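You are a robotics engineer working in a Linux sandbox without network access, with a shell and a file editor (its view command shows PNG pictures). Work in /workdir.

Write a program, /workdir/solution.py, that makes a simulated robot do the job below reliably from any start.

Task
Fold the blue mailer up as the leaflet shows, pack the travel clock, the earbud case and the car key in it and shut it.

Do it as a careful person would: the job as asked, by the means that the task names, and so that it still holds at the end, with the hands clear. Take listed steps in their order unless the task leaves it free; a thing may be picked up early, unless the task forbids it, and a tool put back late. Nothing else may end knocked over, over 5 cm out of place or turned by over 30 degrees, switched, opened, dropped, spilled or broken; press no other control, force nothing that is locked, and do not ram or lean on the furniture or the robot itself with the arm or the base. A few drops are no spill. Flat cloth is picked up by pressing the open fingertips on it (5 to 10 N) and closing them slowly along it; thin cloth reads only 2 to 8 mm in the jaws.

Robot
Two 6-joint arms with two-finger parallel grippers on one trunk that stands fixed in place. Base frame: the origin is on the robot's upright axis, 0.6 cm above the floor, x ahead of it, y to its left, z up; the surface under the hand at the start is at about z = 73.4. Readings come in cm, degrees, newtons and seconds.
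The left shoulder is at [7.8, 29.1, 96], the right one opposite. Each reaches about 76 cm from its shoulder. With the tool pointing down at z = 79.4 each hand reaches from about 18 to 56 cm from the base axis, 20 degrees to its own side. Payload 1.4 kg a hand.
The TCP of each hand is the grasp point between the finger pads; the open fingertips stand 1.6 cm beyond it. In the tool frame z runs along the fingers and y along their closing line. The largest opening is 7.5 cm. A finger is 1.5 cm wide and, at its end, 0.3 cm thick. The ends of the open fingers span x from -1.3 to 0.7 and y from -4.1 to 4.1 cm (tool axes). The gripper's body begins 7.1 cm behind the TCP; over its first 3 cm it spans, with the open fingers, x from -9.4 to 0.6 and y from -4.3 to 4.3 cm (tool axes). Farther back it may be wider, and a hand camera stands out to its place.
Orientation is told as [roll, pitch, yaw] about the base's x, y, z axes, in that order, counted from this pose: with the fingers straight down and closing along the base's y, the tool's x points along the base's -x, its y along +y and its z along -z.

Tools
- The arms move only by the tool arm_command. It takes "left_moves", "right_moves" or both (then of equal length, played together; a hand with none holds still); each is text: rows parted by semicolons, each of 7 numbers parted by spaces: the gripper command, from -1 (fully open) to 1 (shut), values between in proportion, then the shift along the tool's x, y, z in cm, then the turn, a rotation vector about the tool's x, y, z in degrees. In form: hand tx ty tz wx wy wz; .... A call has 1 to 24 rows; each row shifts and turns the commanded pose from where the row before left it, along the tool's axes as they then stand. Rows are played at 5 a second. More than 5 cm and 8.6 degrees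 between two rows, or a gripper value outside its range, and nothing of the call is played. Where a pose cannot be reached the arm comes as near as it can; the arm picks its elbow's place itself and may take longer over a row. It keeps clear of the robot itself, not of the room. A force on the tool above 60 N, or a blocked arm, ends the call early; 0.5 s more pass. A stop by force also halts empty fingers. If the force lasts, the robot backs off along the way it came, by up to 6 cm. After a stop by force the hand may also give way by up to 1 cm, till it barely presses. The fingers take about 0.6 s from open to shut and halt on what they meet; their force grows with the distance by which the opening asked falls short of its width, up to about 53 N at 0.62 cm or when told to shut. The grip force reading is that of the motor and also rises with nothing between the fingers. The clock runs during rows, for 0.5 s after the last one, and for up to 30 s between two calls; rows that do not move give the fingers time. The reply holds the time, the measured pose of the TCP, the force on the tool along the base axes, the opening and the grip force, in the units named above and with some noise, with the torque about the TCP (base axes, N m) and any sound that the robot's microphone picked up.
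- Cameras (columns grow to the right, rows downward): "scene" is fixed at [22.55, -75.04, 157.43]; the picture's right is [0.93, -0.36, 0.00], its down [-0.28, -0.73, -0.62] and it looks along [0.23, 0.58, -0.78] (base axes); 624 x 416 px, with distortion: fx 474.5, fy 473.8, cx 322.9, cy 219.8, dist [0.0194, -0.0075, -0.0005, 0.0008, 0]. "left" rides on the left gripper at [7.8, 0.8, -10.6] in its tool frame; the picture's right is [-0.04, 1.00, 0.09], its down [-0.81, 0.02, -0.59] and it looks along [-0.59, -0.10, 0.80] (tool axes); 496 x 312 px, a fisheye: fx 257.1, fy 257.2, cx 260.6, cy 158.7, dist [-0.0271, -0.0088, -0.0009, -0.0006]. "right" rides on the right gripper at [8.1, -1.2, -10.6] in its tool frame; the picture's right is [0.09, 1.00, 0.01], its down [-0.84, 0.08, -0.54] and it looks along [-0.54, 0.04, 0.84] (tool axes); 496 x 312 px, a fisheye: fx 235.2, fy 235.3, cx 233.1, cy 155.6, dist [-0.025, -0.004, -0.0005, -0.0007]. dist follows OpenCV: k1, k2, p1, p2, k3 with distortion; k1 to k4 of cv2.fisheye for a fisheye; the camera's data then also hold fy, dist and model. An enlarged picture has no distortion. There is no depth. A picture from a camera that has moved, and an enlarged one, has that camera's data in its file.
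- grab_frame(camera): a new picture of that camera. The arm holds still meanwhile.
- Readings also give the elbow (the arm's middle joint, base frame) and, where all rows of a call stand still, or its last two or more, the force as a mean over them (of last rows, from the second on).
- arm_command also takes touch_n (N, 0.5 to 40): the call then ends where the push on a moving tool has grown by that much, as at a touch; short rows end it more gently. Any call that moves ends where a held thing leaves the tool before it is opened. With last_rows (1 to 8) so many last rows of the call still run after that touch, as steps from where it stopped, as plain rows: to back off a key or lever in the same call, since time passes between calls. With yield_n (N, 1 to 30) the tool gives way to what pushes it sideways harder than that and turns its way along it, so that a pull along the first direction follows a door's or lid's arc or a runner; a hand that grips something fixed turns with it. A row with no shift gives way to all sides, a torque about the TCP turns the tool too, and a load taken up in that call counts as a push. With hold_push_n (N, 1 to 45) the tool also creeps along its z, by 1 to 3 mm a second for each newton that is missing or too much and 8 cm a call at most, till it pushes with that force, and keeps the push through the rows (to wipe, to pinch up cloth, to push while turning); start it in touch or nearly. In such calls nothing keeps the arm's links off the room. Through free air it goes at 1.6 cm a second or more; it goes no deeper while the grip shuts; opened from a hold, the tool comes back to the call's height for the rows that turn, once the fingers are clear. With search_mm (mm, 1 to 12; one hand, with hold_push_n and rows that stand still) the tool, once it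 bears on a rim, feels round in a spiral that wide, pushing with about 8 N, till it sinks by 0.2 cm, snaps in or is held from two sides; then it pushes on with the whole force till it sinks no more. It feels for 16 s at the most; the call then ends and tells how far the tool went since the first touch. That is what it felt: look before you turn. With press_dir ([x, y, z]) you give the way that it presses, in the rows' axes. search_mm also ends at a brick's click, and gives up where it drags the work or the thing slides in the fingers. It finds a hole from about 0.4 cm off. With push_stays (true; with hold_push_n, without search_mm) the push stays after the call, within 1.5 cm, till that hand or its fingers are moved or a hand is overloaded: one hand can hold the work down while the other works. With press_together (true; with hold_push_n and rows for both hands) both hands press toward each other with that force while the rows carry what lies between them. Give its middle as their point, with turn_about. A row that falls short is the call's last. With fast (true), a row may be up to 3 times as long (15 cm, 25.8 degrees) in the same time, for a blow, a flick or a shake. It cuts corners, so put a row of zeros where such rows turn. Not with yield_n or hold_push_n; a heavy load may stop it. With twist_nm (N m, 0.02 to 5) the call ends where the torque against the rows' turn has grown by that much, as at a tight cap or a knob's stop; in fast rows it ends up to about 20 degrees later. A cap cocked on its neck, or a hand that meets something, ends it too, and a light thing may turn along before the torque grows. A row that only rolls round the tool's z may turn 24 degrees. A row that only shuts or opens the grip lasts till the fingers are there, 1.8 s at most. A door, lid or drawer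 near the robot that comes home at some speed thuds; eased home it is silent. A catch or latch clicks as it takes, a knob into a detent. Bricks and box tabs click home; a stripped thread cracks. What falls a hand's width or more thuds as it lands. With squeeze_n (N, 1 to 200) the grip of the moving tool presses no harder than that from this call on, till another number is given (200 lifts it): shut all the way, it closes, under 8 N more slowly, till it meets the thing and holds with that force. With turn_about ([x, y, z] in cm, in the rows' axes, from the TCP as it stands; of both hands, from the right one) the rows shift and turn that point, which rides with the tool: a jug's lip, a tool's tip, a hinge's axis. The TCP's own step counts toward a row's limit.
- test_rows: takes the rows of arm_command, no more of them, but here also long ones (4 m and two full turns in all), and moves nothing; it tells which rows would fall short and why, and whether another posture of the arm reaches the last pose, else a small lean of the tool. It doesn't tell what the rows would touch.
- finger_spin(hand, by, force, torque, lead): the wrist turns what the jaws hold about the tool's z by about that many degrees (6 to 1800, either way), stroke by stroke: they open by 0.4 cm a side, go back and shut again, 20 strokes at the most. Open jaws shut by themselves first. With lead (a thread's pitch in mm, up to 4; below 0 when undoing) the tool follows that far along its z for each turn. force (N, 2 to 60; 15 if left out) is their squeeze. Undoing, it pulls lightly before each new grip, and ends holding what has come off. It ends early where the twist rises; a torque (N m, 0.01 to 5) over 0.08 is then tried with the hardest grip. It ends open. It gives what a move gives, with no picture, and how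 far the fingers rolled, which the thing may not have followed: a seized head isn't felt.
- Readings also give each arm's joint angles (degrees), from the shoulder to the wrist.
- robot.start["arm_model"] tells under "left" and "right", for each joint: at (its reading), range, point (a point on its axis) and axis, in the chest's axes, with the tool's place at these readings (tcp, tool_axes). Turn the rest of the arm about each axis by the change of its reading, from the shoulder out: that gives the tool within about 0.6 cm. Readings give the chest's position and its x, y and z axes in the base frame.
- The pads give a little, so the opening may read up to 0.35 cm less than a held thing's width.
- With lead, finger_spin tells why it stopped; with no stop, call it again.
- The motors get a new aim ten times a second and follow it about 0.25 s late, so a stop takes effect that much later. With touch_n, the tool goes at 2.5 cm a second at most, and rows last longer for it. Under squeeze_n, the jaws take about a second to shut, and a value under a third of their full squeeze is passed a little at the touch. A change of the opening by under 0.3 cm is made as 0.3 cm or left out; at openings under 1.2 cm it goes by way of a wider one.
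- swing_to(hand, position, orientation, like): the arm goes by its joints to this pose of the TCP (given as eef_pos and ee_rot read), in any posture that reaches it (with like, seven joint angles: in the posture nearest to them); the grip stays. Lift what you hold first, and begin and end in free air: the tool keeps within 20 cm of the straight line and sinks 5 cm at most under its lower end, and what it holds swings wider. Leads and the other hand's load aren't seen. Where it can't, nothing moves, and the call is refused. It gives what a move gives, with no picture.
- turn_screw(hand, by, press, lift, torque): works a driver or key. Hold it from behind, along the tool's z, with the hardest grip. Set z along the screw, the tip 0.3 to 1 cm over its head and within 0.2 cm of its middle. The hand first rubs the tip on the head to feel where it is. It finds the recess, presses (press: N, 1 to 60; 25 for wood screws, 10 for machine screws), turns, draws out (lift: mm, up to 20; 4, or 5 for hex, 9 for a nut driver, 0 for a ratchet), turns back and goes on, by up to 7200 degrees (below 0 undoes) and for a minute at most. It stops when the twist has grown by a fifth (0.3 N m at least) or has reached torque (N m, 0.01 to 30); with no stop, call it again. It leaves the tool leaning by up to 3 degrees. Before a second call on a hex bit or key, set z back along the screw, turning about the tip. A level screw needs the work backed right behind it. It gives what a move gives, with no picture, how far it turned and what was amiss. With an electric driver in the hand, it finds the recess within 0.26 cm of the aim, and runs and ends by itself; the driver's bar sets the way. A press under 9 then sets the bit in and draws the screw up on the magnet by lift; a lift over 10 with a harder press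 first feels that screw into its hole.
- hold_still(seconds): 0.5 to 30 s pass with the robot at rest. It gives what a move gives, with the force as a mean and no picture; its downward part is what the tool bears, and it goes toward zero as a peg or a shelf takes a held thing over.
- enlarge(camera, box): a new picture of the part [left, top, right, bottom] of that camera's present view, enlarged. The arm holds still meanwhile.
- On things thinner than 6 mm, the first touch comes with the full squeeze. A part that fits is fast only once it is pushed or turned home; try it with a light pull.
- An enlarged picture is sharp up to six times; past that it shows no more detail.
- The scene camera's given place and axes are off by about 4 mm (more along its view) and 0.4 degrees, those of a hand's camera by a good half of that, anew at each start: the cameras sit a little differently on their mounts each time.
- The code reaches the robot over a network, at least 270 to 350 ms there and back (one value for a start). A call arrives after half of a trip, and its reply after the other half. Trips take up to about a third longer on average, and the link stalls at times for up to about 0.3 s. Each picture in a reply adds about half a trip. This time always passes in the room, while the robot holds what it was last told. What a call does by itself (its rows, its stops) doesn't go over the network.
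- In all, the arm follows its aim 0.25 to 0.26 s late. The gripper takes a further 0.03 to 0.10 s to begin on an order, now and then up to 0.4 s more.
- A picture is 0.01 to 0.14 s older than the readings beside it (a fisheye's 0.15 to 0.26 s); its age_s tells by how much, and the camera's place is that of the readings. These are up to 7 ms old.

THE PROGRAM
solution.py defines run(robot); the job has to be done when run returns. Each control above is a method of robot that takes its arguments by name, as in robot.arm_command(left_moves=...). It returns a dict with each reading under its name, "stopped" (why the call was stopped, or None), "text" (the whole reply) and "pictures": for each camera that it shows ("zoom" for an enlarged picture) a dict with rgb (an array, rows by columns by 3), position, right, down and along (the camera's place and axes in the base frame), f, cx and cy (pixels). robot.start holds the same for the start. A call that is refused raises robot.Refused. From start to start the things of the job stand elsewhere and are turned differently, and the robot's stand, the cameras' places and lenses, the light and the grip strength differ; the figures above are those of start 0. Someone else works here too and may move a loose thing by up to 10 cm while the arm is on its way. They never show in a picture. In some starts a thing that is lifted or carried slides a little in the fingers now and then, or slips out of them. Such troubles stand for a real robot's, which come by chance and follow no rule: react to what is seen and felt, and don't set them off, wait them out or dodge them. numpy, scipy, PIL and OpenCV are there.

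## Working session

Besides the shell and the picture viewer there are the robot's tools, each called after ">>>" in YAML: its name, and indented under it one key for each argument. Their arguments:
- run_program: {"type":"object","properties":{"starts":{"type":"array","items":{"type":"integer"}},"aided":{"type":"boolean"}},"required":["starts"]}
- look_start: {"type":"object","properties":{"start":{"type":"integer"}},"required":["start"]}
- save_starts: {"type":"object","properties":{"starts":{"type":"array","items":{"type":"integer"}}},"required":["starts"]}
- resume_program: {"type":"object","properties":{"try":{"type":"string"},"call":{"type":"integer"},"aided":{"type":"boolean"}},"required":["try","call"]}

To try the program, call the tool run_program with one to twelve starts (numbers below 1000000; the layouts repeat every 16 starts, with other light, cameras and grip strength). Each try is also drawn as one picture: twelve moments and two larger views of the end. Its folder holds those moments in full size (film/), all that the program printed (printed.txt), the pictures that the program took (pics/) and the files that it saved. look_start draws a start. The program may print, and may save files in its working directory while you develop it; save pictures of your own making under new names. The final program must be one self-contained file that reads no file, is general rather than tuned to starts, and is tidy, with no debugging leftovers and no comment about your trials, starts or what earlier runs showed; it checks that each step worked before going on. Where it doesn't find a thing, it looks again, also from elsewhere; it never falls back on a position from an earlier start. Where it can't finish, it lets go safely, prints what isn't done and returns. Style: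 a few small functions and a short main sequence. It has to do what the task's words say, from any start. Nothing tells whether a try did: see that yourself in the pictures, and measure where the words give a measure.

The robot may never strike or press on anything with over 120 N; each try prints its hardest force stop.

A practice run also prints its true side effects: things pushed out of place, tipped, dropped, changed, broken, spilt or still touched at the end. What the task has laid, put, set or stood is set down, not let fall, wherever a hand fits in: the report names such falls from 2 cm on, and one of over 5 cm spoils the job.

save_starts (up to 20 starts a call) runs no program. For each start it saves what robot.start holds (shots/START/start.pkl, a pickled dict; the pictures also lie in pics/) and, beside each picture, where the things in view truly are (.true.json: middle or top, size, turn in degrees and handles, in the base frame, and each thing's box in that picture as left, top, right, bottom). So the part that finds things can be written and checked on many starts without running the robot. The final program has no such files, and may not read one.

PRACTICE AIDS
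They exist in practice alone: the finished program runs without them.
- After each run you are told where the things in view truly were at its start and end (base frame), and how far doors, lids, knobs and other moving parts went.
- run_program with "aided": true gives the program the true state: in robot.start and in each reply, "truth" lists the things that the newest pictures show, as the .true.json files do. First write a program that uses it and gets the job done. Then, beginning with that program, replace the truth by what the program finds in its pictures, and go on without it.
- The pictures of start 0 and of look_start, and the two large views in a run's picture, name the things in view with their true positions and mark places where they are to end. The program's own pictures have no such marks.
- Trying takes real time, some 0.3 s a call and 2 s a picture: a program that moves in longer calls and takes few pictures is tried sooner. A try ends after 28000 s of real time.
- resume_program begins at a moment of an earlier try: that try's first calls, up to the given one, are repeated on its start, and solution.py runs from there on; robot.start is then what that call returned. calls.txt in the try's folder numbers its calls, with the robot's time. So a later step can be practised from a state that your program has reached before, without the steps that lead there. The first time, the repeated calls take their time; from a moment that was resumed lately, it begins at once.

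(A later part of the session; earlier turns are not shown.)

```bash
cd /workdir; cat src/5_cell.py src/6_survey.py
```

```text
# ---------------------------------------------------------------- the work cell

# Places of the left hand's camera, each with the point that it looks at; z is counted from the table.
EYES = {'front': ((23, 31, 30), (40, 5, 4)), 'side': ((38, 39, 25), (40, 11, 0)), 'rear': ((51, 33, 26), (42, 6, 2)),
        'far': ((28, 48, 27), (40, 8, 3)), 'top': ((35, 9, 31), (36, 0, 0))}


class Cell:
    """What is known of the table and the mailer, and the hands' moves in the mailer's frame."""

    def __init__(self, robot):
        self.arms, self.random = Arms(robot), np.random.default_rng(0)
        self.box, self.angles, self.mirrored = None, dict.fromkeys(HINGES, 0.), False
        self.level, self.ahead = 74., 0.  # height of the card on the table; how much farther out the table makes us work
        self.held, self.grasp = dict.fromkeys(HANDS), None
        self.scene, self.seen, self.table, self.things = None, None, None, {}
        self.mounts = {h: inv(self.arms.read(h)) @ given_pose(robot.start['pictures'][h]) for h in HANDS}

    def hand(self, role):
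        return role if role in HANDS else HANDS[(role == 'r') != self.mirrored]

    def hinge(self, name):
        return name.translate(str.maketrans('+-', '-+')) if self.mirrored else name

    def angle(self, name):
        return self.angles[self.hinge(name)]

    def expect(self, angles):
        self.angles.update({self.hinge(name): angle for name, angle in angles.items()})

    def station(self, x, y, yaw):
        T = pose([x + self.ahead, y, self.level], [0, 0, yaw])
        return MIRROR_Y @ T @ MIRROR_X if self.mirrored else T

    def placed(self, role, k, box=None):
        """A key in the base frame. Keys for 'l' and 'r' are in the mailer's frame, those for 'left' and 'right' are not."""
        if role in HANDS:
            return k
        M = (self.box if box is None else box) @ (MIRROR_X if self.mirrored else np.eye(4))
        return Key(M @ k.pose @ (MIRROR_Y if self.mirrored else np.eye(4)), k.gap, M[:3, :3] @ k.push)

    def go(self, role, *keys, **options):
        return self.arms.move({self.hand(role): [self.placed(role, k) for k in keys]}, **options)

    def ease(self, role, *keys, box=None):
        """How well a hand gets to all these keys; below zero it does not."""
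        hand, worst = self.hand(role), 9
        for k in keys:
            T = self.placed(role, k, box).pose
            worst = min(worst, margin(hand, T, self.arms.error[hand][:6]) / 4 - 1)
            worst = min(worst, room_to_chest(balls(hand, T, k.gap)) - 1.5) if worst > 0 else worst
        return worst

    def travel(self, role, k, make_way=True):
        """Go to a key through free air, by a detour if the straight way is not clear."""
        hand, k = self.hand(role), self.placed(role, k)
        other, start = HANDS[hand == 'left'], self.arms.pose(hand)
        if not self.held[other] and room_between(balls(hand, *k[:2]), balls(other, self.arms.pose(other), 7.5)) < 4 and make_way:
            self.stand_by(other, 'far')
        neighbour = balls(other, self.arms.pose(other), self.arms.gap(other))
        card = cKDTree([[0, 0, 0]] if self.box is None else np.vstack([apply(self.box @ fold(n, self.angles), FILL[n]) for n in PANELS]))

        def room(T):
            B = balls(hand, T, max(k.gap, self.arms.gap(hand)))
            return min(room_to_chest(B), room_between(B, neighbour), (card.query(B)[0] - RADII).min(),
                       (B[:, 2] - RADII).min() - self.level - 1.5, 66 + self.ahead - (B[:, 0] + RADII).max(),
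                       margin(hand, T, self.arms.error[hand][:6]) / 3 + 2)

        def lack(stops):
            worst = 0
            for T in (T for A, B in zip([start] + stops, stops) for T in between(hand, A, B, 3, 12)):
                worst = max(worst, min(2.5, *(free + .2 * distance(T, end) @ [1, .2] for end, free in ends)) - .4 - room(T))
                if worst >= least:
                    break
            return worst
        ends, way, least = [(T, room(T)) for T in (start, k.pose)], None, 2
        straight = between(hand, start, k.pose, 3, 12)
        for spread in np.arange(150) ** .6:
            via = changed(straight[self.random.integers(len(straight))], spread * self.random.normal([0, 0, .3, 0, 0, 0], [.6] * 3 + [1] * 3))
            stops = [via, k.pose] if spread else [k.pose]
            if least > 0 and (short := lack(stops)) < least:
                way, least = stops, short
        if way is None:
            raise Stuck('no free way for the %s hand' % hand)
        self.go(hand, *[Key(T, k.gap) for T in way], step=4.5, wait=1)
        self.arms.sync(hand)

    def let_go(self, role):
        """Open the jaws a little and draw the tool back along itself."""
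        hand = self.hand(role)
        here = Key(self.arms.pose(hand), min(7.5, self.arms.gap(hand) + (2.5 if self.arms.gap(hand) > .1 else 0)))
        self.held[hand], self.arms.trim[hand] = None, np.zeros(6)
        back = max((by for by in (2, 4, 6, 7.5) if self.ease(hand, drawn_back(here, by)) > -1), default=0)
        self.go(hand, here, here, here, drawn_back(here, back), squeeze_n=200)

    def gaze(self, hand, eye, target):
        """The key at which a hand's camera stands at the eye and sees the target past its fingertips."""
        camera = looking(*np.multiply([eye, target], [1, SIDE[hand], 1]) + [self.ahead, 0, self.level])
        return Key(camera @ pose(turn=[0, -17, 0]) @ pose(turn=[0, 0, 90]) @ inv(self.mounts[hand]), 7.5)

    def stand_by(self, role, eye='front'):
        hand = self.hand(role)
        if self.held[hand]:
            self.let_go(hand)
        self.travel(hand, self.gaze(hand, *EYES[eye]), eye == 'top')

    def check_grip(self, role, what, least=.1, most=.5):
        if not least < self.arms.gap(self.hand(role)) < most:
            raise Stuck('the %s is not in the jaws' % what)
        self.held[self.hand(role)] = what

    def overview(self):
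        """The scene camera's picture, enlarged round the mailer."""
        points = np.vstack([apply(self.box @ fold(n, self.angles), FILL[n]) for n in PANELS])
        pixels = self.scene.pixels(np.vstack([points + [x, y, 0] for x, y in product((-4, 4), repeat=2)]))
        size = self.scene.data['rgb'].shape[1::-1]
        return Picture(self.arms, 'scene', np.clip([pixels.min(0), pixels.max(0)], 0, size).ravel().tolist())

    def view(self, hand, eye):
        self.stand_by(hand, eye)
        return Picture(self.arms, hand)

    def look(self):
        """Bring the mailer's pose and angles in line with what the free hands' cameras and the scene camera see."""
        free = sorted((h for h in HANDS if not self.held[h]), key=lambda h: -self.arms.pose(h)[2, 3])
        for eyes in (('rear', 'side', 'front')[len(free) - 1:], ('rear', 'far', 'front')):
            pictures = [self.view(hand, eye) for hand in free for eye in eyes] + [self.overview()]
            evidence, expected = Evidence(pictures, apply(self.box, [0, 3, 5]), self.level), state_of(self.box, self.angles)
            self.seen[2] += 360 * round((expected[2] - self.seen[2]) / 360)
            state = fit_state(evidence, self.seen, expected)
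            self.box = pose([*state[:2], self.level], [0, 0, state[2]])
            if evidence.share(state) > .6:
                self.seen, self.angles = state, dict(zip(HINGES, state[3:]))
                return
        raise Stuck('the mailer cannot be made out')


def calibration_views(c, hand, count=18):
    """Pictures of the flat blank from poses like those that the folding will use."""
    here, keys, outline = Picture(c.arms, hand), [], apply(c.box, OUTLINE[::5])
    height, width = here.data['rgb'].shape[:2]
    for attempt in range(6000):
        x, y, z, lean_x, lean_y, head = c.random.uniform([28, -10, 8, -45, -10, 60], [50, 28, 22, 10, 60, 230])
        k = key([x, y * SIDE[hand], z + c.level], (lean_x, lean_y * SIDE[hand]), head * SIDE[hand], 7.5)
        pixels = here.pixels(outline, k.pose @ c.mounts[hand]) / [width, height]
        if len(keys) < count and (np.abs(pixels - [.5, .25]) < [.42, .25]).all(1).mean() > .55 - attempt / 8000 and c.ease(hand, k) > 1.5:
            keys.append(k)
    pictures = [here]
    while keys:
        keys.sort(key=lambda k: -distance(k.pose, c.arms.pose(hand)) @ [2, 1])
        c.travel(hand, keys.pop())
        pictures.append(Picture(c.arms, hand))
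    c.stand_by(hand)
    return pictures


def calibrate(c):
    """Find the blank, and measure on it where the hands and the cameras truly are."""
    for _ in range(3):
        pictures = [c.view(hand, eye) for eye, hand in product(('rear', 'side', 'far', 'front'), HANDS)]
        c.scene = Picture(c.arms, 'scene')
        c.box = find_blank(pictures + [c.scene], c.level)
        if c.box is None:
            continue
        pictures += [c.overview()] + calibration_views(c, 'left') + calibration_views(c, 'right') + [c.scene]
        for reaches in ((40, 30, 20, 12, 8, 5, 3, 3), (10, 5, 3, 3)):
            c.box, agreeing = fit_errors(c.arms, pictures, c.box, reaches)
        c.level, c.seen = c.box[2, 3], state_of(c.box, c.angles)
        if agreeing > .75:
            return
    raise Stuck('the flat mailer could not be made out')




# ---------------------------------------------------------------- the table and the things on it

Thing = namedtuple('Thing', 'name place yaw width')  # yaw: the way that its length lies
SIZES = {'earbud case': (4.4, 6.2), 'car key': (3.6, 6.6), 'travel clock': (5.2, 5.2)}
SURVEY_EYES = (((30, 30, 34), (42, 46, 0)), ((34, 42, 34), (37, 46, 0)), ((26, 34, 34), (29, 34, 0)), ((34, 22, 34), (52, 22, 0)),
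               ((27, 14, 34), (29, 12, 0)), EYES['side'], EYES['front'])


def turn_between(a, b):
    period = 90 if a.name == 'travel clock' else 180
    return (b.yaw - a.yaw + period / 2) % period - period / 2


def tidied(mask, closing, opening):
    for operation, size in ((cv2.MORPH_CLOSE, closing), (cv2.MORPH_OPEN, opening)):
        mask = cv2.morphologyEx(np.uint8(mask), operation, cv2.getStructuringElement(cv2.MORPH_ELLIPSE, (size, size)))
    return mask


def things_in(picture, level, middle, half, scale=8):
    """The things that a picture shows near a place: a pink case, a black key, and a red clock with a white dial."""
    rgb = laid_on(picture, pose([*middle, level + 1.1]), half, scale)
    (light, hue), other = against_table(rgb), ~like_table(rgb) & (blueness(rgb) < .13)
    redness, unseen = (rgb[..., 0] + 8) / (rgb[..., 1] + 8), cv2.dilate(np.uint8(rgb.max(2) == 0), np.ones((9, 9))) > 0
    red, white = other & (redness > 1.85), other & (light > 0) & (redness < 1.22)
    pink = other & (hue[..., 1] < -.04) & (light > -.3) & (redness > 1.22) & ~red
    masks = {'earbud case': tidied(pink, 3, 13), 'car key': tidied(other & (light < -.5) & (redness < 1.45), 7, 13),
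             'travel clock': tidied(red | white, 7, 7)}
    for name, mask in masks.items():
        for outline in cv2.findContours(mask, cv2.RETR_EXTERNAL, cv2.CHAIN_APPROX_NONE)[0]:
            centre, sides, yaw = cv2.minAreaRect(np.float32(outline[:, 0, ::-1] / scale + middle - half))
            off = np.sort(sides) - SIZES[name]
            if off.min() > -1.3 and off.max() < 1.9 and cv2.contourArea(outline) > .7 * np.prod(sides) * scale ** 2:
                within = cv2.drawContours(0 * mask, [outline], 0, 1, -1) > 0
                if not unseen[within].any() and (name != 'travel clock' or red[within].mean() > .1):
                    yield Thing(name, np.array(centre), yaw + 90 * (sides[1] > sides[0]), min(sides))


def table_in(pictures, level):
    """The corners of the table's top."""
    middle, half = np.array([45, 0]), np.array([35, 70])
    maps = [laid_on(p, pose([*middle, level - .15]), half, 1) for p in pictures]
    mask = tidied(sum(map(like_table, maps)) >= 2, 1, 5)
    parts = [part for part in cv2.findContours(mask, cv2.RETR_EXTERNAL, cv2.CHAIN_APPROX_SIMPLE)[0] if cv2.contourArea(part) > 400]
    if not parts:
        raise Stuck('the table cannot be made out')
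    return cv2.convexHull(np.float32(np.vstack(parts)[:, 0, ::-1] + middle - half))[:, 0]


def on_table(c, places):
    """How far places, given as complex numbers, lie within the table's edges."""
    return -outside(c.table, np.stack([np.real(places), np.imag(places)], -1))


def agreed(c, pictures, names):
    """Note those of the named things that at least two pictures show at one place; return the names of the others."""
    found = [t for p in pictures for t in things_in(p, c.level, (42, 0), (30, 66)) if on_table(c, t.place @ [1, 1j]) > 0]
    missing = []
    for name in names:
        groups = [[b for b in found if b.name == name and np.linalg.norm(a.place - b.place) < 1.5] for a in found if a.name == name]
        group = max(groups, key=len, default=[])
        if len(group) < 2:
            missing.append(name)
        else:
            c.things[name] = min(group, key=lambda a: sum(abs(turn_between(a, b)) / 20 + np.linalg.norm(a.place - b.place) for b in group))
    return missing


def survey(c, names=tuple(SIZES)):
    """Look over the whole table for the named things, from other places again if one is not found."""
    pictures = []
    for spread in (0, 5, 8):
        for hand, (eye, target) in product(HANDS, SURVEY_EYES):
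            by = c.random.normal(0, spread, 3) * [1, 1, .3]
            k = c.gaze(hand, eye + by, target + by * [2, 2, 0])
            if c.ease(hand, k) > 0:
                c.travel(hand, k)
                pictures.append(Picture(c.arms, hand))
        pictures.append(Picture(c.arms, 'scene'))
        if c.table is None:
            c.table = table_in(pictures, c.level)
            c.ahead = np.clip(10 - on_table(c, 40), 0, 6)
        if not (names := agreed(c, pictures, names)):
            return
    raise Stuck('the %s cannot be found' % names[0])


def look_closely(c, name, hand):
    """Find a thing anew in the picture of a hand that is near it, or else anywhere on the table."""
    place = c.things[name].place
    found = [t for t in things_in(Picture(c.arms, hand), c.level, place, (16, 16)) if t.name == name]
    if found:
        c.things[name] = min(found, key=lambda t: np.linalg.norm(t.place - place))
    else:
        survey(c, [name])
    return bool(found)
```

```bash
cd /workdir; cat src/7_fold.py
```

```text
# ---------------------------------------------------------------- laying the blank ready

LAID, SIDEWAYS, HALF_TURNED, FACING = (39, -1, 1), (38.5, -1, 7), (43, -1, -45), (39.5, 0, -90)  # stations of the mailer: x, y, yaw
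# Inner corners of the outline in which a fingertip can push: u, v and the range of the ways that it can push.
NOOKS = [(15.5, 6.3, 180, 270), (15.5, -6.3, 90, 180), (11.2, 12.6, 140, 260), (8.8, 23.6, 180, 255), (0, -11.7, 45, 90)]


def pushes():
    """Pushes on the flat blank, in complex numbers: the nook, the way, and the blank's turn and shift along the push."""
    middle, gyration, rows = 6.3j, 14., []
    for (u, v, first, last), share, side, length in product(NOOKS, np.linspace(0, 1, 7), (1, -1), (2, 4, 7, 11, 16)):
        nook, way = complex(side * u, v), cs(first + share * (last - first)) @ [side, 1j]
        centre = middle + 1j * way * gyration ** 2 / ((np.conj(nook - middle) * way).imag + 1e-6)
        turns = np.exp(1j * np.linspace(0, length, 6) / abs(nook - centre) * np.sign((np.conj(nook - centre) * way).imag))
        rows.append((nook, way, turns, centre * (1 - turns)))
    return map(np.array, zip(*rows))


def flat(T):
    return complex(*T[:2, 0]), complex(*T[:2, 3])


def at_station(c, station, far=2.5, angle=7):
    return (distance(c.box, c.station(*station)) < [far, angle]).all()


def shove(c):
    """Make the first of the two pushes that bring the flat blank nearest to its station."""
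    nooks, ways, turns, shifts = pushes()
    (turn, shift), (goal_turn, goal_shift), rim = flat(c.box), flat(c.station(*LAID)), OUTLINE[::12, :2] @ [1, 1j]
    limit = max(62.5 + c.ahead, (turn * rim + shift).real.max())

    def outcome(turn, shift):
        tips, turn, shift = shift + turn * (turns * nooks[:, None] + shifts), turn * turns, shift + turn * shifts
        trouble = np.maximum(0, (turn[..., None] * rim + shift[..., None]).real.max((1, 2)) - limit) * 2
        trouble += 99 * ((np.hypot(tips.real - 6, np.abs(tips.imag) - 30) > 60) | (tips.real < 24) | (on_table(c, tips) < 3)).any(1)
        trouble += 9 * np.maximum(0, 6 - on_table(c, shift + 6.3j * turn)[:, -1])
        off = np.abs(shift - goal_shift + 6.3j * (turn - goal_turn))[:, -1], 16 * np.angle(turn[:, -1] / goal_turn)
        return turn[:, -1], shift[:, -1], tips, trouble, np.hypot(*off)
    next_turns, next_shifts, tips, trouble, miss = outcome(turn, shift)
    after = [np.add(*outcome(t, s)[3:]).min() if bad < 99 else 0 for t, s, bad in zip(next_turns, next_shifts, trouble)]
    for i in np.argsort(trouble + .5 * miss + np.minimum(miss, np.add(after, 1)))[:60]:
        entry = tips[i, 0] + 2.2 * turn * clearest_way(nooks[i])
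        path = [(entry, 5, 0), (entry, 1, 0), (entry, -.15, 3)] + [(tip, -.15, 3) for tip in tips[i]]
        options = [(hand, [key([p.real, p.imag, c.level + z], lean * unit([6 - entry.real, 30 * SIDE[hand] - entry.imag]), head, push=(0, 0, -f))
                           for p, z, f in path]) for hand, lean, head in product(HANDS, (0, -12, 15, 30), range(0, 360, 30))]
        hand, keys = max(options, key=lambda o: min(3, c.ease(o[0], *o[1][::2])) - 20 * o[1][0].pose[2, 2])
        if c.ease(hand, *keys) > 0:
            c.travel(hand, keys[0])
            c.go(hand, *keys[1:3], step=1.5, wait=2)
            pull = 3 * turn * ways[i] * turns[i]
            c.go(hand, *[k._replace(push=(f.real, f.imag, -3)) for k, f in zip(keys[3:], pull)], step=1.2, wait=1)
            c.box = pose([next_shifts[i].real, next_shifts[i].imag, c.level], [0, 0, np.angle(next_turns[i], deg=True)])
            return c.let_go(hand)
    raise Stuck('no hand gets at the blank')


def clearest_way(nook):
    ways = np.exp(1j * np.radians(np.arange(0, 360, 10)))
    points = np.c_[(nook + 2.2 * ways).real, (nook + 2.2 * ways).imag]
    return ways[np.min([outside(p.corners, points) for p in PANELS.values()], 0).argmax()]


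# ---------------------------------------------------------------- ways to handle the card

def pin(c, role, point, lean, force):
    """Hold the card down with a fingertip."""
    c.travel(role, key([*point, 7], lean, 180))
    c.go(role, *[key([*point, z], lean, 180) for z in (2, 1, .5)],
         *[key([*point, .15], lean, 180, push=(0, 0, -f)) for f in np.linspace(0, force, 4)], wait=1)
    c.held[c.hand(role)] = 'card'


def unpin(c, role, point, lean):
    c.go(role, *[key([*point, z], lean, 180) for z in (0, 0, 1, 8)])
    c.held[c.hand(role)] = None


def prise(c, role, hinge, out, length, head, push, lift=5):
    """Bend a flat panel up: a fingertip presses on its cut edge and takes it along by friction."""
    way = cs(out)

    def at(far, z, along=0, up=0):
        return key([*(hinge + far * way), z], 7 * way, head, 4, np.sign(cs(head - 90) @ way), [*along * way, up])
    c.travel(role, at(length + .5, 6))
    c.go(role, at(length + .5, 1), wait=1)
    c.go(role, *[at(length + .5, -.15, 0, -7)] * 2, *[at(length, -.15, *-f) for f in np.linspace((6, 7), (push, 5), 5)], step=.5, wait=1)
    c.go(role, *[at(*(length * cs(a) - [0, .15]), *(lift * min(1, a / 20) * cs(a + 90) - push * cs(a)))
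                 for a in 65 * np.linspace(0, 1, 20) ** 2], wait=1)
    c.go(role, at(*(length + 2.5) * cs(45)), at(length + 2, 9))


def grip(hinge, out, head, slant, angle, far=3, gap=0, rise=None):
    """The jaws round a panel that stands up by this angle, that far from its hinge; rise is the tool's own angle."""
    way, tilt = cs(out), 90 - (angle if rise is None else rise)
    T = pose(np.add(hinge, far * np.r_[cs(angle)[0] * way, cs(angle)[1]]), [-tilt * way[1], tilt * way[0], 0])
    return on(T, key([0, 0, 0], slant * cs(head), head, gap))


def pinch(c, role, name, handle, angle, least_rise=33):
    rise = max(least_rise, angle)
    c.travel(role, grip(*handle, angle + 6, 9.5, 3.5, rise + 6))
    c.go(role, *[grip(*handle, angle + 3, far, gap, rise) for far, gap in ((7.5, 3.5), (5, 3), (3, 2), (3, 0))],
         step=1.3, wait=3, squeeze_n=200)
    c.check_grip(role, name)


def carry(c, role, k, station):
    """Slide the mailer to a station, or as far toward it as the hand can go."""
    by = change(c.box, c.station(*station))
    boxes = [changed(c.box, s * by) for s in np.linspace(0, 1, 9)]
    while len(boxes) > 1 and c.ease(role, k, box=boxes[-1]) < -.5:
        boxes.pop()
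    c.go(c.hand(role), *[c.placed(role, shifted(k, 0, 0, .25), box) for box in boxes], step=2, turn=5, wait=1)
    c.box = boxes[-1]
    c.check_grip(role, c.held[c.hand(role)])


# ---------------------------------------------------------------- the front and the back wall

FRONT_HANDLE, FRONT_HOLD = ((-2, -5.9, 0), -90, 180, 12), ((-4.8, -5.9, 0), -90, 180, 35)
BASE_PIN = (-2, -3.5), (-8, -46), 20


def flap_handle(back):
    return (-1, *([5.9, 0] + 17.77 * cs(back))), 90, 180, 6


def prise_front(c):
    pin(c, 'l', (-3, -.3), (-5, 30), 32)
    prise(c, 'r', np.array([-3, -5.9]), -90, 6.29, 180, 15)
    unpin(c, 'l', (-3, -.3), (-5, 30))
    c.expect({'front': 28})


def prise_flap(c):
    pin(c, 'r', (-1.5, 18.5), (-6, -33), 32)
    prise(c, 'l', np.array([-1.5, 23.67]), 90, 5.76, 180, 13)
    unpin(c, 'r', (-1.5, 18.5), (-6, -33))
    c.expect({'flap': 28})


def raise_back(c):
    """Pull the back wall up by the lid's flap."""
    pinch(c, 'l', 'flap', flap_handle(c.angle('back') + .65 * c.angle('lid')), sum(map(c.angle, ('back', 'lid', 'flap'))))
    carry(c, 'l', grip(*flap_handle(0), 33), SIDEWAYS)
    c.expect({'back': 0, 'lid': 0, 'flap': 33})
    c.look()
    pin(c, 'r', *BASE_PIN)
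    c.go('l', *[grip(*flap_handle(b), 33 + .47 * b)._replace(push=[0, *(1.3 * cs(b + 90) + np.interp(b, [30, 90], [5, 2]) * cs(b))])
                for b in np.linspace(0, 118, 24)], step=2, wait=1)
    c.go('l', *[shifted(grip(*flap_handle(b), 50 + .3 * b), 0, 0, .5) for b in np.linspace(110, 62, 6)],
         *[grip(*flap_handle(62), 70, far, 6) for far in (3, 3, 3, 9)])
    c.held[c.hand('l')] = None
    leave_base(c)
    c.expect({'back': 60, 'flap': 5})


def leave_base(c):
    c.go('r', *[key([-2, v, z], BASE_PIN[1], 180) for v, z in ((-3.5, 0), (-3.5, 1), (-9, 4.5), (-18, 7))])
    c.held[c.hand('r')] = None


def crease_back(c):
    """Bend the back wall nearly flat onto the base, so that it springs back to upright."""
    def at(angle, force=0, off=0):
        return key(spot('back', [angle], -2, 11.2, -.3) + [0, off, .4 * off], (-5, np.interp(angle, [55, 135], [62, 12])), 180,
                   push=(0, -.2 * force, -force))
    start = min(75, c.angle('back'))
    c.travel('l', at(start - 15, off=3))
    pin(c, 'r', *BASE_PIN)
    c.go('l', *[at(a) for a in np.linspace(start - 15, 132, 12)])
    c.go('l', *[at(*step) for step in ((143, 6), (150, 16), (157, 22), (163, 25))], step=.3, wait=2)
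    c.go('l', *[at(a) for a in np.linspace(145, 65, 12)], at(65, off=8))
    leave_base(c)
    c.expect({'back': 92})


def raise_front(c):
    """Crease the front wall, and begin to turn the mailer by it toward the robot."""
    pinch(c, 'r', 'front wall', FRONT_HANDLE, c.angle('front'))
    c.go('r', *[shifted(grip(*FRONT_HANDLE, a), 0, 0, .3) for a in (*np.linspace(max(33, c.angle('front')), 105, 12), 105, 90, 75, 60)])
    carry(c, 'r', grip(*FRONT_HANDLE, 57), HALF_TURNED)
    c.let_go('r')
    c.expect({'front': 54})


def face_robot(c):
    """Bring the mailer before the robot by its front wall, with the hand and grip that get it farthest."""
    for hand in HANDS:
        if c.held[hand]:
            c.stand_by(hand)
            c.look()
    angle, by = c.angle('front'), change(c.box, c.station(*FACING))

    def merit(option):
        role, handle = option
        eases = [c.ease(role, grip(*handle, angle + 6, 9.5), grip(*handle, angle))]
        eases += [c.ease(role, grip(*handle, max(angle, 80)), box=changed(c.box, s * by)) for s in np.linspace(0, 1, 7)]
        return np.minimum.accumulate(np.clip(eases, -.5, 1)).sum()
    role, handle = max(((role, ((-s * u, -5.9, 0), -90, 90 + 90 * s, slant)) for role, s, (u, slant) in
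                        product('lr', (1, -1), ((2, 12), (4, 22), (4.8, 34), (0, 0)))), key=merit)
    pinch(c, role, 'front wall', handle, angle)
    c.go(role, *[grip(*handle, a) for a in np.linspace(angle, max(angle, 80), 5)])
    carry(c, role, grip(*handle, max(angle, 80)), FACING)
    c.go(role, *[grip(*handle, a) for a in np.linspace(max(angle, 80), max(angle, 62), 4)])
    c.let_go(role)


# ---------------------------------------------------------------- the ears and the side walls

# The tool's lean (u, v) and heading at an ear's angle.
EAR_POSTURES = {'back': [(-37, 60, 4, -70), (0, 60, 2, -75), (45, 50, -10, -90), (90, 38, -35, -105), (130, 25, -45, -95)],
                'front': [(0, 15, -28, -160), (45, 30, -20, -130), (90, 30, -15, -135), (120, 30, 0, -165), (150, 35, 3, -170)]}


def hold_front(c, force=4):
    """The left hand holds the front wall upright, and by it the mailer."""
    if c.held[c.hand('l')] != 'front wall' or c.arms.gap(c.hand('l')) < .1:
        for role in 'rl':
            if c.held[c.hand(role)]:
                release_front(c, role)
                c.look()
        pinch(c, 'l', 'front wall', FRONT_HOLD, c.angle('front'), 60)
        c.go('l', *[grip(*FRONT_HOLD, a)._replace(push=(0, 0, -4)) for a in np.linspace(max(60, c.angle('front')), 90, 5)], wait=1)
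        c.expect({'front': 88})
        c.grasp = c.placed('l', grip(*FRONT_HOLD, 90))
        c.look()
    c.go(c.hand('l'), c.grasp._replace(push=(0, 0, -force)))


def release_front(c, role):
    c.let_go(role)
    if max(c.angle('outer+'), c.angle('outer-')) < 80:
        c.expect({'front': 54})


def fold_ear(c, wall):
    name, postures = wall + ' ear+', np.array(EAR_POSTURES[wall])

    def at(angle, off=0, away=0):
        *lean, head = [np.interp(angle, postures[:, 0], column) for column in postures.T[1:]]
        return key(spot(name, [87, angle], 13.9, 8.9 if wall == 'back' else -8.9, -.5 - off) + [away, 0, .6 * away], lean, head)
    hold_front(c)
    start = min(70, c.angle(name))
    c.travel('r', at(start, 1.5, 6))
    c.go('r', at(start, 1.5), *[at(a) for a in np.linspace(start, 152, 16)], wait=2)
    c.go('r', *[at(a) for a in np.linspace(135, 75, 4)], at(75, 0, 8))
    c.expect({name: 84})


def side_handle(outer):
    return np.insert([9.83, 0] + 6.99 * cs(outer), 1, -1.5), 0, -90, 15


def prise_side(c):
    hold_front(c, 20)
    prise(c, 'r', np.array([16.82, -1.5]), 0, 6.14, -90, 12, 3)
    hold_front(c)
    c.expect({'inner+': 28})


def raise_side(c):
    hold_front(c)
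    outer, rise = c.angle('outer+'), sum(map(c.angle, ('outer+', 'top+', 'inner+')))
    pinch(c, 'r', 'side flap', side_handle(outer), rise)
    c.go('r', *[grip(*side_handle(o), e) for o, e in np.linspace((outer, max(33, rise)), (85, 85), 9)], wait=1)
    c.go('r', *[grip(*side_handle(o), 80) for o in (65, 45)], *[grip(*side_handle(45), 80, far, 4) for far in (3, 3, 9)])
    c.held[c.hand('r')] = None
    c.expect({'outer+': 34, 'inner+': 27})


def nudge_back(c):
    """Set the back wall upright by a push on the lid's wing."""
    def at(angle, away=0):
        return key(spot('back', [angle], 12.3, 19.3, -.4) + [away, 0, 0], (45, -8), -90)
    hold_front(c)
    c.travel('r', at(68, 5))
    c.go('r', *[at(a) for a in (68, 75, 85, 91, 91, 82)], at(82, 5))
    c.expect({'back': 88})


def roll_side(c):
    """Push the side flap up and over the ears, gather it between the jaws and press its tabs home with the palm."""
    def at(outer, top, inner, far, lean, gap=None, off=0):
        point = spot('inner+', [outer, top, inner], 16.82 + far, -1.5, -.25 - off)
        return key(point, (lean, -28), -90, 10.05 - point[0] if gap is None else gap, 1)

    def palm(z, gap, force=0):
        return key([9.5, 3, z], (0, -47), -90, gap, push=(0, 0, -force))
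    hold_front(c, 5)
    outer, inner = c.angle('outer+'), c.angle('top+') + c.angle('inner+')
    c.travel('r', shifted(at(outer, 0, inner, 3, 55, 0, 2), 3, 0, 3))
    c.go('r', at(outer, 0, inner, 3, 55, 0, 2),
         *[at(outer + (90 - outer) * s, 0, inner, 3 - .8 * s, 55 - 35 * s, 4.5 * s * s) for s in np.linspace(0, 1, 7)])
    c.go('r', *[at(90, 78 * s, inner + (57 - inner) * min(1, 2 * s), 2.2 + 2.2 * s, 20 - 26 * s, 4.5) for s in np.linspace(0, 1, 10)])
    c.go('r', *[at(90, 78 - 10 * s, 57 + 55 * s, 4.4 - .7 * s, 6 * s * s - 6) for s in np.linspace(0, 1, 9)], wait=1)
    c.arms.heard = ''
    c.go('r', key([9.5, -1.5, 2.8], (0, -28)), wait=3, squeeze_n=200)
    c.expect({'outer+': 45, 'top+': 25, 'inner+': 65})
    c.check_grip('r', 'side wall', .4, 1.3)
    c.go('r', *[key([9.5, -1.5, 2.8], (0, -28), -90, 1.7)] * 3, palm(2.4, 1.7), step=1)
    c.go('r', palm(2.4, 0), wait=5, squeeze_n=6)
    for z, force in ((1.7, 0), (1.3, 4), (1.1, 10), (1.1, 16), (1.1, 21)):
        if c.arms.heard.count('click') < 2:
            c.go('r', palm(z, 0, force), step=.3, wait=1)
    c.go('r', palm(1.5, 0), *[palm(1.7, 3)] * 3, palm(5, 3), key([9.5, -1.5, 9], (0, -28), -90, 3), squeeze_n=200)
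    c.held[c.hand('r')] = None
    if 'click' in c.arms.heard:
        c.expect({'outer+': 90, 'top+': 80, 'inner+': 100, 'front ear+': 90, 'back ear+': 90})
```

```bash
cd /workdir; cat src/8_pack.py src/9_main.py
```

```text
# ---------------------------------------------------------------- the three things

PACKING_LEAN = 27  # keeps the gripper's body off the upright lid
SLOTS = {'earbud case': -3.6, 'car key': 3.9, 'travel clock': .4}  # u at which each is set down


def grasps(c, thing, lean):
    """(ease, hand, key) for the ways to take a thing across its width, the easiest first."""
    heads = thing.yaw + np.arange(0, 360, 90 if thing.name == 'travel clock' else 180)
    options = [(hand, key([*thing.place, c.level + .6], lean * cs(head), head, 7.5)) for hand, head in product(HANDS, heads)]
    return sorted(((c.ease(hand, k, shifted(k, 0, 0, 8)), hand, k) for hand, k in options), key=lambda option: -option[0])


def rake(c, thing):
    """Draw a thing toward the nearer shoulder with the fingertips."""
    hand = HANDS[int(thing.place[1] < 0)]
    way = unit([6, 30 * SIDE[hand]] - thing.place)
    keys = [key([*(thing.place + far * way), c.level + z], lean * way, np.degrees(np.arctan2(way[1], way[0])), 2)
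            for far, z, lean in ((-6, 5, 50), (-6, .7, 50), (0, .7, 35), (7, .7, 20), (5, 7, 20))]
    c.travel(hand, keys[0])
    c.go(hand, *keys[1:], step=1.5)
    c.things[thing.name] = thing._replace(place=thing.place + 9 * way)


def pick_up(c, name, choose):
    """Lift a thing with the hand and key that choose gives for it, looking at it anew from close above."""
    for _ in range(4):
        thing = c.things[name]
        hand, k = choose(thing)
        if c.arms.pose(HANDS[hand == 'left'])[2, 3] < c.level + 16:
            c.stand_by(HANDS[hand == 'left'])
        c.travel(hand, shifted(k, 0, 0, 7))
        look_closely(c, name, hand)
        if np.linalg.norm(c.things[name].place - thing.place) < 2:
            break
    else:
        raise Stuck('the %s does not stay put' % name)
    k = on(pose([*c.things[name].place, 0], [0, 0, turn_between(thing, c.things[name])]) @ pose([*-thing.place, 0]), k)
    c.go(hand, shifted(k, 0, 0, 4))
    if c.go(hand, k, step=1, touch_n=8):
        raise Stuck('a finger met something beside the %s' % name)
    c.go(hand, opened(k, 0), wait=6, squeeze_n=22)
    c.go(hand, shifted(opened(k, 0), 0, 0, 9), step=2)
    c.check_grip(hand, name, *WIDTHS[name])
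    return hand, opened(k, 0)


def set_down(c, hand, k, height, slack):
    name = c.held[hand]
    c.travel(hand, shifted(k, 0, 0, height))
    c.check_grip(hand, name, *WIDTHS[name])
    c.go(hand, k, step=1, touch_n=10)
    if c.arms.pose(hand)[2, 3] > k.pose[2, 3] + 1.2:
        c.go(hand, k._replace(push=(0, 0, -6)), step=.5, wait=2)
    loose = opened(k, min(7.5, c.arms.gap(hand) + slack))
    c.go(hand, loose, wait=3, squeeze_n=200)
    c.held[hand] = None
    c.go(hand, shifted(loose, 0, 0, height), step=2)
    c.things[name] = c.things[name]._replace(place=apply(k.pose, TIP)[:2], yaw=yaw_of(k.pose))


def fairway(c):
    """Points of the table over which the blank and the hands may sweep."""
    stations = [c.box, c.station(*SIDEWAYS)]
    boxes = [changed(c.box, s * change(*stations)) for s in np.linspace(0, 1, 12)]
    turning = [changed(c.station(*a), s * change(c.station(*a), c.station(*b)))
               for a, b in ((SIDEWAYS, HALF_TURNED), (HALF_TURNED, FACING)) for s in np.linspace(0, 1, 6)]
    blank = np.vstack(list(FILL.values()))[::3]
    return cKDTree(np.vstack([apply(M, blank) for M in boxes] + [apply(M, blank[blank[:, 1] < 12]) for M in turning])[:, :2])


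def put_aside(c, name):
    """Move a thing to a free place from which it is easily packed."""
    swept, others, goal = fairway(c), np.array([t.place for t in c.things.values() if t.name != name]), {}
    places = np.array(list(product(range(26, 62, 3), range(-54, 55, 3))), float)
    free = np.min([swept.query(places)[0] - 9, on_table(c, places @ [1, 1j]) - 6, cKDTree(others).query(places)[0] - 10], 0)

    def choose(thing):
        options = [(min(2, ease) - lean / 50, hand, k, lean) for lean in (0, 15, -15, 30) for ease, hand, k in grasps(c, thing, lean) if ease > 0]
        options = [(min(merit, elbow_room(c, name, k)), hand, k, lean) for merit, hand, k, lean in options]
        best = []
        for i in np.argsort(np.linalg.norm(places - thing.place, axis=1) - 8 * np.minimum(free, 3))[:25]:
            for merit, hand, k, lean in sorted(options, key=lambda option: -option[0])[:6]:
                head = np.degrees(np.arctan2(30 * SIDE[hand] - places[i, 1], 6 - places[i, 0]))
                down, up = [key([*places[i], c.level + .6], tilt * cs(head), head) for tilt in (lean, PACKING_LEAN)]
                ease = c.ease(hand, down, up, shifted(down, 0, 0, 8), shifted(up, 0, 0, 8))
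                best.append((min(merit, ease) + min(free[i], 3) / 2 - np.linalg.norm(places[i] - thing.place) / 60, hand, k, down))
        if not best:
            rake(c, thing)
            raise Stuck('the %s lay too far out to take' % name)
        _, hand, k, goal['key'] = max(best, key=lambda option: option[0])
        return hand, k
    set_down(c, pick_up(c, name, choose)[0], goal['key'], 8, 2)


def elbow_room(c, name, k):
    """How far the open fingers stay from the other things."""
    fingers = apply(k.pose, [TIP + [0, y, 0] for y in (-4.2, 4.2)])[:, :2]
    return min(np.linalg.norm(fingers - t.place, axis=1).min() - 4 for t in c.things.values() if t.name != name)


def handy(c, name):
    """The best grasp for packing a thing: (merit, hand, key)."""
    return max(((min(ease, 2 * elbow_room(c, name, k) + 1), hand, k) for ease, hand, k in grasps(c, c.things[name], PACKING_LEAN)),
               key=lambda option: option[0])


def in_box(c, name):
    return apply(inv(c.box), [*c.things[name].place, c.level])[:2]


def packed(c, name):
    return (np.abs(in_box(c, name)) < [8, 5]).all()


def pack(c, name):
    """Lay a thing in the mailer. For the last one the jaws first spread the other two apart."""
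    merit, hand, _ = handy(c, name)
    if merit < 0:
        return put_aside(c, name)
    if name == 'travel clock':
        def at(z, gap):
            return on(c.box, key([SLOTS[name], -.2, z], (0, -PACKING_LEAN), -90, gap))
        c.travel(hand, at(10, 0))
        c.go(hand, at(.9, 0), step=1, touch_n=8)
        c.go(hand, *[at(.9, gap) for gap in (*np.linspace(0, 6.6, 12), 6.6, 6.6, 5)], at(10, 5))
    hand = pick_up(c, name, lambda thing: handy(c, name)[1:])[0]
    set_down(c, hand, on(c.box, key([SLOTS[name], -.2, .95], (0, -PACKING_LEAN))), 10.5, .8)


# ---------------------------------------------------------------- the lid

UPRIGHT = 88  # the back wall's angle between the locked side walls


def fold_wing(c):
    """Sweep the wing round against the lid and squeeze it there, so that it springs back to a right angle."""
    upright = fold('back', {'back': UPRIGHT - 90})

    def at(angle, off=0, away=0):
        point = spot('wing+', [90, 0, angle], 12.7, 18 + angle / 70, -.25 - off) + [away, 0, 0]
        return on(upright, key(point, (60, 0), 180, max(0, np.interp(angle, [100, 160], [7.6, 6.3]) - point[1]), -1))

    def squeeze(gap, away=0):
        return on(upright, key([5.8 + .84 * away, 5.75 + .3 * gap, 14.5 + .54 * away], (57, 0), 180, gap))
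    hold_front(c, 10)
    start = max(0, c.angle('wing+') - 10)
    c.travel('r', at(start, 1.5, 5))
    c.go('r', at(start, 1.5), *[at(a) for a in np.linspace(start, 155, 15)])
    c.go('r', squeeze(0), wait=4, squeeze_n=200)
    c.go('r', *[squeeze(3)] * 3, squeeze(3, 7))
    c.expect({'wing+': 92})


def crease_flap(c):
    def at(flap, lid=0, gap=0, away=0):
        T = fold('flap', {'back': UPRIGHT, 'lid': lid, 'flap': flap}) @ inv(fold('back', {'back': 90}))
        return on(T, key([5.3 + away, 5.9, 20.6], (60, 0), 180, gap))
    hold_front(c, 10)
    flap, lid = c.angle('flap'), c.angle('lid')
    c.travel('r', at(flap, lid, 4, 6))
    c.go('r', at(flap, lid, 4), at(flap, lid), wait=3, squeeze_n=200)
    c.check_grip('r', 'flap')
    c.go('r', *[at(flap + (112 - flap) * s, lid - (30 + lid) * s * s) for s in np.linspace(0, 1, 12)], wait=1)
    c.go('r', *[at(112 - 55 * s, 28 * s - 30) for s in np.linspace(0, 1, 6)], *[at(57, -2, 3)] * 3, at(57, -2, 3, 7))
    c.held[c.hand('r')] = None
    c.expect({'flap': 53, 'lid': -5})


def shut(c):
    """While the left hand backs the box, one finger of the right lowers the lid and the other tucks its flap in."""
    def backing(off=0, away=0, force=0):
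        return key([1.5 - away, 7.05 + off, 2.8 + .3 * away], (-58, 0), push=(0, -force, 0))

    def on_flap(lid, flap, off=0):
        lean = np.interp(lid, [0, 50], [45, 25]), np.interp(lid, [0, 50], [-10, 5])
        return key(spot('flap', [90, lid, flap], 0, 27, -.3 - off), lean, 0, 7.2, 1)

    def astride(lid, flap, force=0):
        top = spot('lid', [90, lid], 0, 20.8, -.2)
        span = top - spot('flap', [90, lid, flap], 0, 27.9, -.35)
        roll = min(np.interp(lid, [0, 50], [-15, 5]), -np.degrees(np.arctan2(span[2], span[1])))
        return on(about(top, [-roll, 0, 0]), key(top, (np.interp(lid, [0, 50], [45, 25]), 0), 0, min(7.4, np.linalg.norm(span)), -1,
                                                 (0, *(-force * cs(90 + lid)))))

    def on_lid(lid, off=0, force=0):
        return key(spot('lid', [90, lid], 0, 20.8, -.2 - off), (25, np.interp(lid, [67, 78], [-25, -5])), 0,
                   np.interp(lid, [67, 78], [5, 7]), -1, (0, 0, -force))
    if c.held[c.hand('l')]:
        c.let_go('l')
        c.look()
    lid, flap, hand = c.angle('lid'), c.angle('flap'), c.hand('r')
    c.travel('l', backing(2.5, 8))
    c.go('l', backing(2), backing(), wait=1)
    c.travel('r', on_flap(lid, flap, 2.5))
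    c.go('r', *[on_flap(a, flap) for a in np.arange(lid, 26, 6)], *[astride(a, 35) for a in (38, 46, 53) if a > lid - 8], wait=1)
    c.go('r', *[astride(53, 50 + 55 * s, 4 * s) for s in np.linspace(0, 1, 8)])
    c.go('l', backing(force=2))
    c.arms.trim[hand] = change(c.arms.pose(hand), c.placed('r', astride(53, 105)).pose)
    c.go('r', astride(53, 105, 4), wait=1)
    c.go('r', *[astride(a, 111, 4) for a in np.linspace(53, 67, 6)], wait=1)
    c.arms.trim[hand] = np.zeros(6)
    c.go('r', *[on_lid(a) for a in np.linspace(69, 80, 5)])
    c.go('r', *[on_lid(a) for a in np.linspace(83, 91, 3)], on_lid(91, 0, 2), wait=1)
    c.go('r', on_lid(90), on_lid(90, 1), on_lid(90, 6))
    c.go('l', backing(2.5), backing(2.5, 8))
    c.expect({'lid': 90, 'flap': 90})


# ---------------------------------------------------------------- the job

Step = namedtuple('Step', 'what done do')


def work(c, *steps, tries=4):
    """Again and again do the first of the steps that the cameras do not show as done."""
    counts = dict.fromkeys(steps, 0)
    while step := next((s for s in steps if not s.done()), None):
        counts[step] += 1
        if counts[step] > tries:
            raise Stuck('could not ' + step.what)
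        try:
            step.do(c)
        except Stuck as why:
            print('To %s: %s' % (step.what, why))
            withdraw(c)
        c.look()


def withdraw(c):
    for role in 'rl':
        if c.held[c.hand(role)] or c.arms.pose(c.hand(role))[2, 3] < c.level + 21:
            c.let_go(role)


def bent(c, least, *names):
    return lambda: sum(map(c.angle, names)) > least


def facing(c):
    return Step('turn the mailer to the robot', lambda: at_station(c, FACING), face_robot)


def lay_ready(c):
    c.mirrored = bool(abs(yaw_of(c.box)) > 90)
    for name in SLOTS:
        work(c, Step('move the %s out of the way' % name, lambda: fairway(c).query(c.things[name].place)[0] > 7, lambda c: put_aside(c, name)))
    work(c, Step('slide the blank into reach', lambda: at_station(c, LAID, 2.5, 6), shove), tries=12)


def raise_walls(c):
    work(c, Step('lift the front wall', bent(c, 15, 'front'), prise_front))
    work(c, Step("lift the lid's flap", bent(c, 15, 'back', 'lid', 'flap'), prise_flap),
         Step('raise the back wall', bent(c, 42, 'back'), raise_back),
         Step('crease the back wall', bent(c, 80, 'back'), crease_back))
    work(c, Step('raise the front wall', bent(c, 42, 'front'), raise_front), facing(c))


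def ear_steps(c):
    return [Step('fold the %s ear' % wall, bent(c, 65, wall + ' ear+'), lambda c, wall=wall: fold_ear(c, wall)) for wall in ('back', 'front')]


def fold_ears(c):
    for c.mirrored in (c.mirrored, not c.mirrored):
        work(c, facing(c), *ear_steps(c))


def lock_sides(c):
    for c.mirrored in (c.mirrored, not c.mirrored):
        work(c, facing(c), Step('lift the side flap', bent(c, 15, 'outer+', 'top+', 'inner+'), prise_side),
             Step('raise the side wall', bent(c, 20, 'outer+'), raise_side),
             Step('set the back wall upright', bent(c, 86, 'back'), nudge_back),
             Step('lock the side wall', bent(c, 255, 'outer+', 'top+', 'inner+'), roll_side))


def pack_things(c):
    work(c, facing(c), *[Step('pack the ' + name, lambda name=name: packed(c, name), lambda c, name=name: pack(c, name)) for name in SLOTS])


def close_lid(c):
    for c.mirrored in (c.mirrored, not c.mirrored):
        work(c, facing(c), Step("fold the lid's wing", bent(c, 80, 'wing+'), fold_wing))
    work(c, Step("crease the lid's flap", bent(c, 35, 'flap'), crease_flap), Step('shut the lid', bent(c, 174, 'back', 'lid'), shut))


STAGES = (('find the mailer', calibrate), ('find the three things', survey), ('lay the blank ready', lay_ready),
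          ('raise the front and back walls', raise_walls), ('fold the ears in', fold_ears), ('lock the side walls', lock_sides),
          ('pack the three things', pack_things), ('shut the lid', close_lid))


def run(robot):
    c = Cell(robot)
    for index, (_, stage) in enumerate(STAGES):
        try:
            stage(c)
        except Stuck as why:
            print('Stopped: %s. Not done: %s.' % (why, '; '.join(what for what, _ in STAGES[index:])))
            return withdraw(c)
    print('The mailer is folded, packed and shut.')
```

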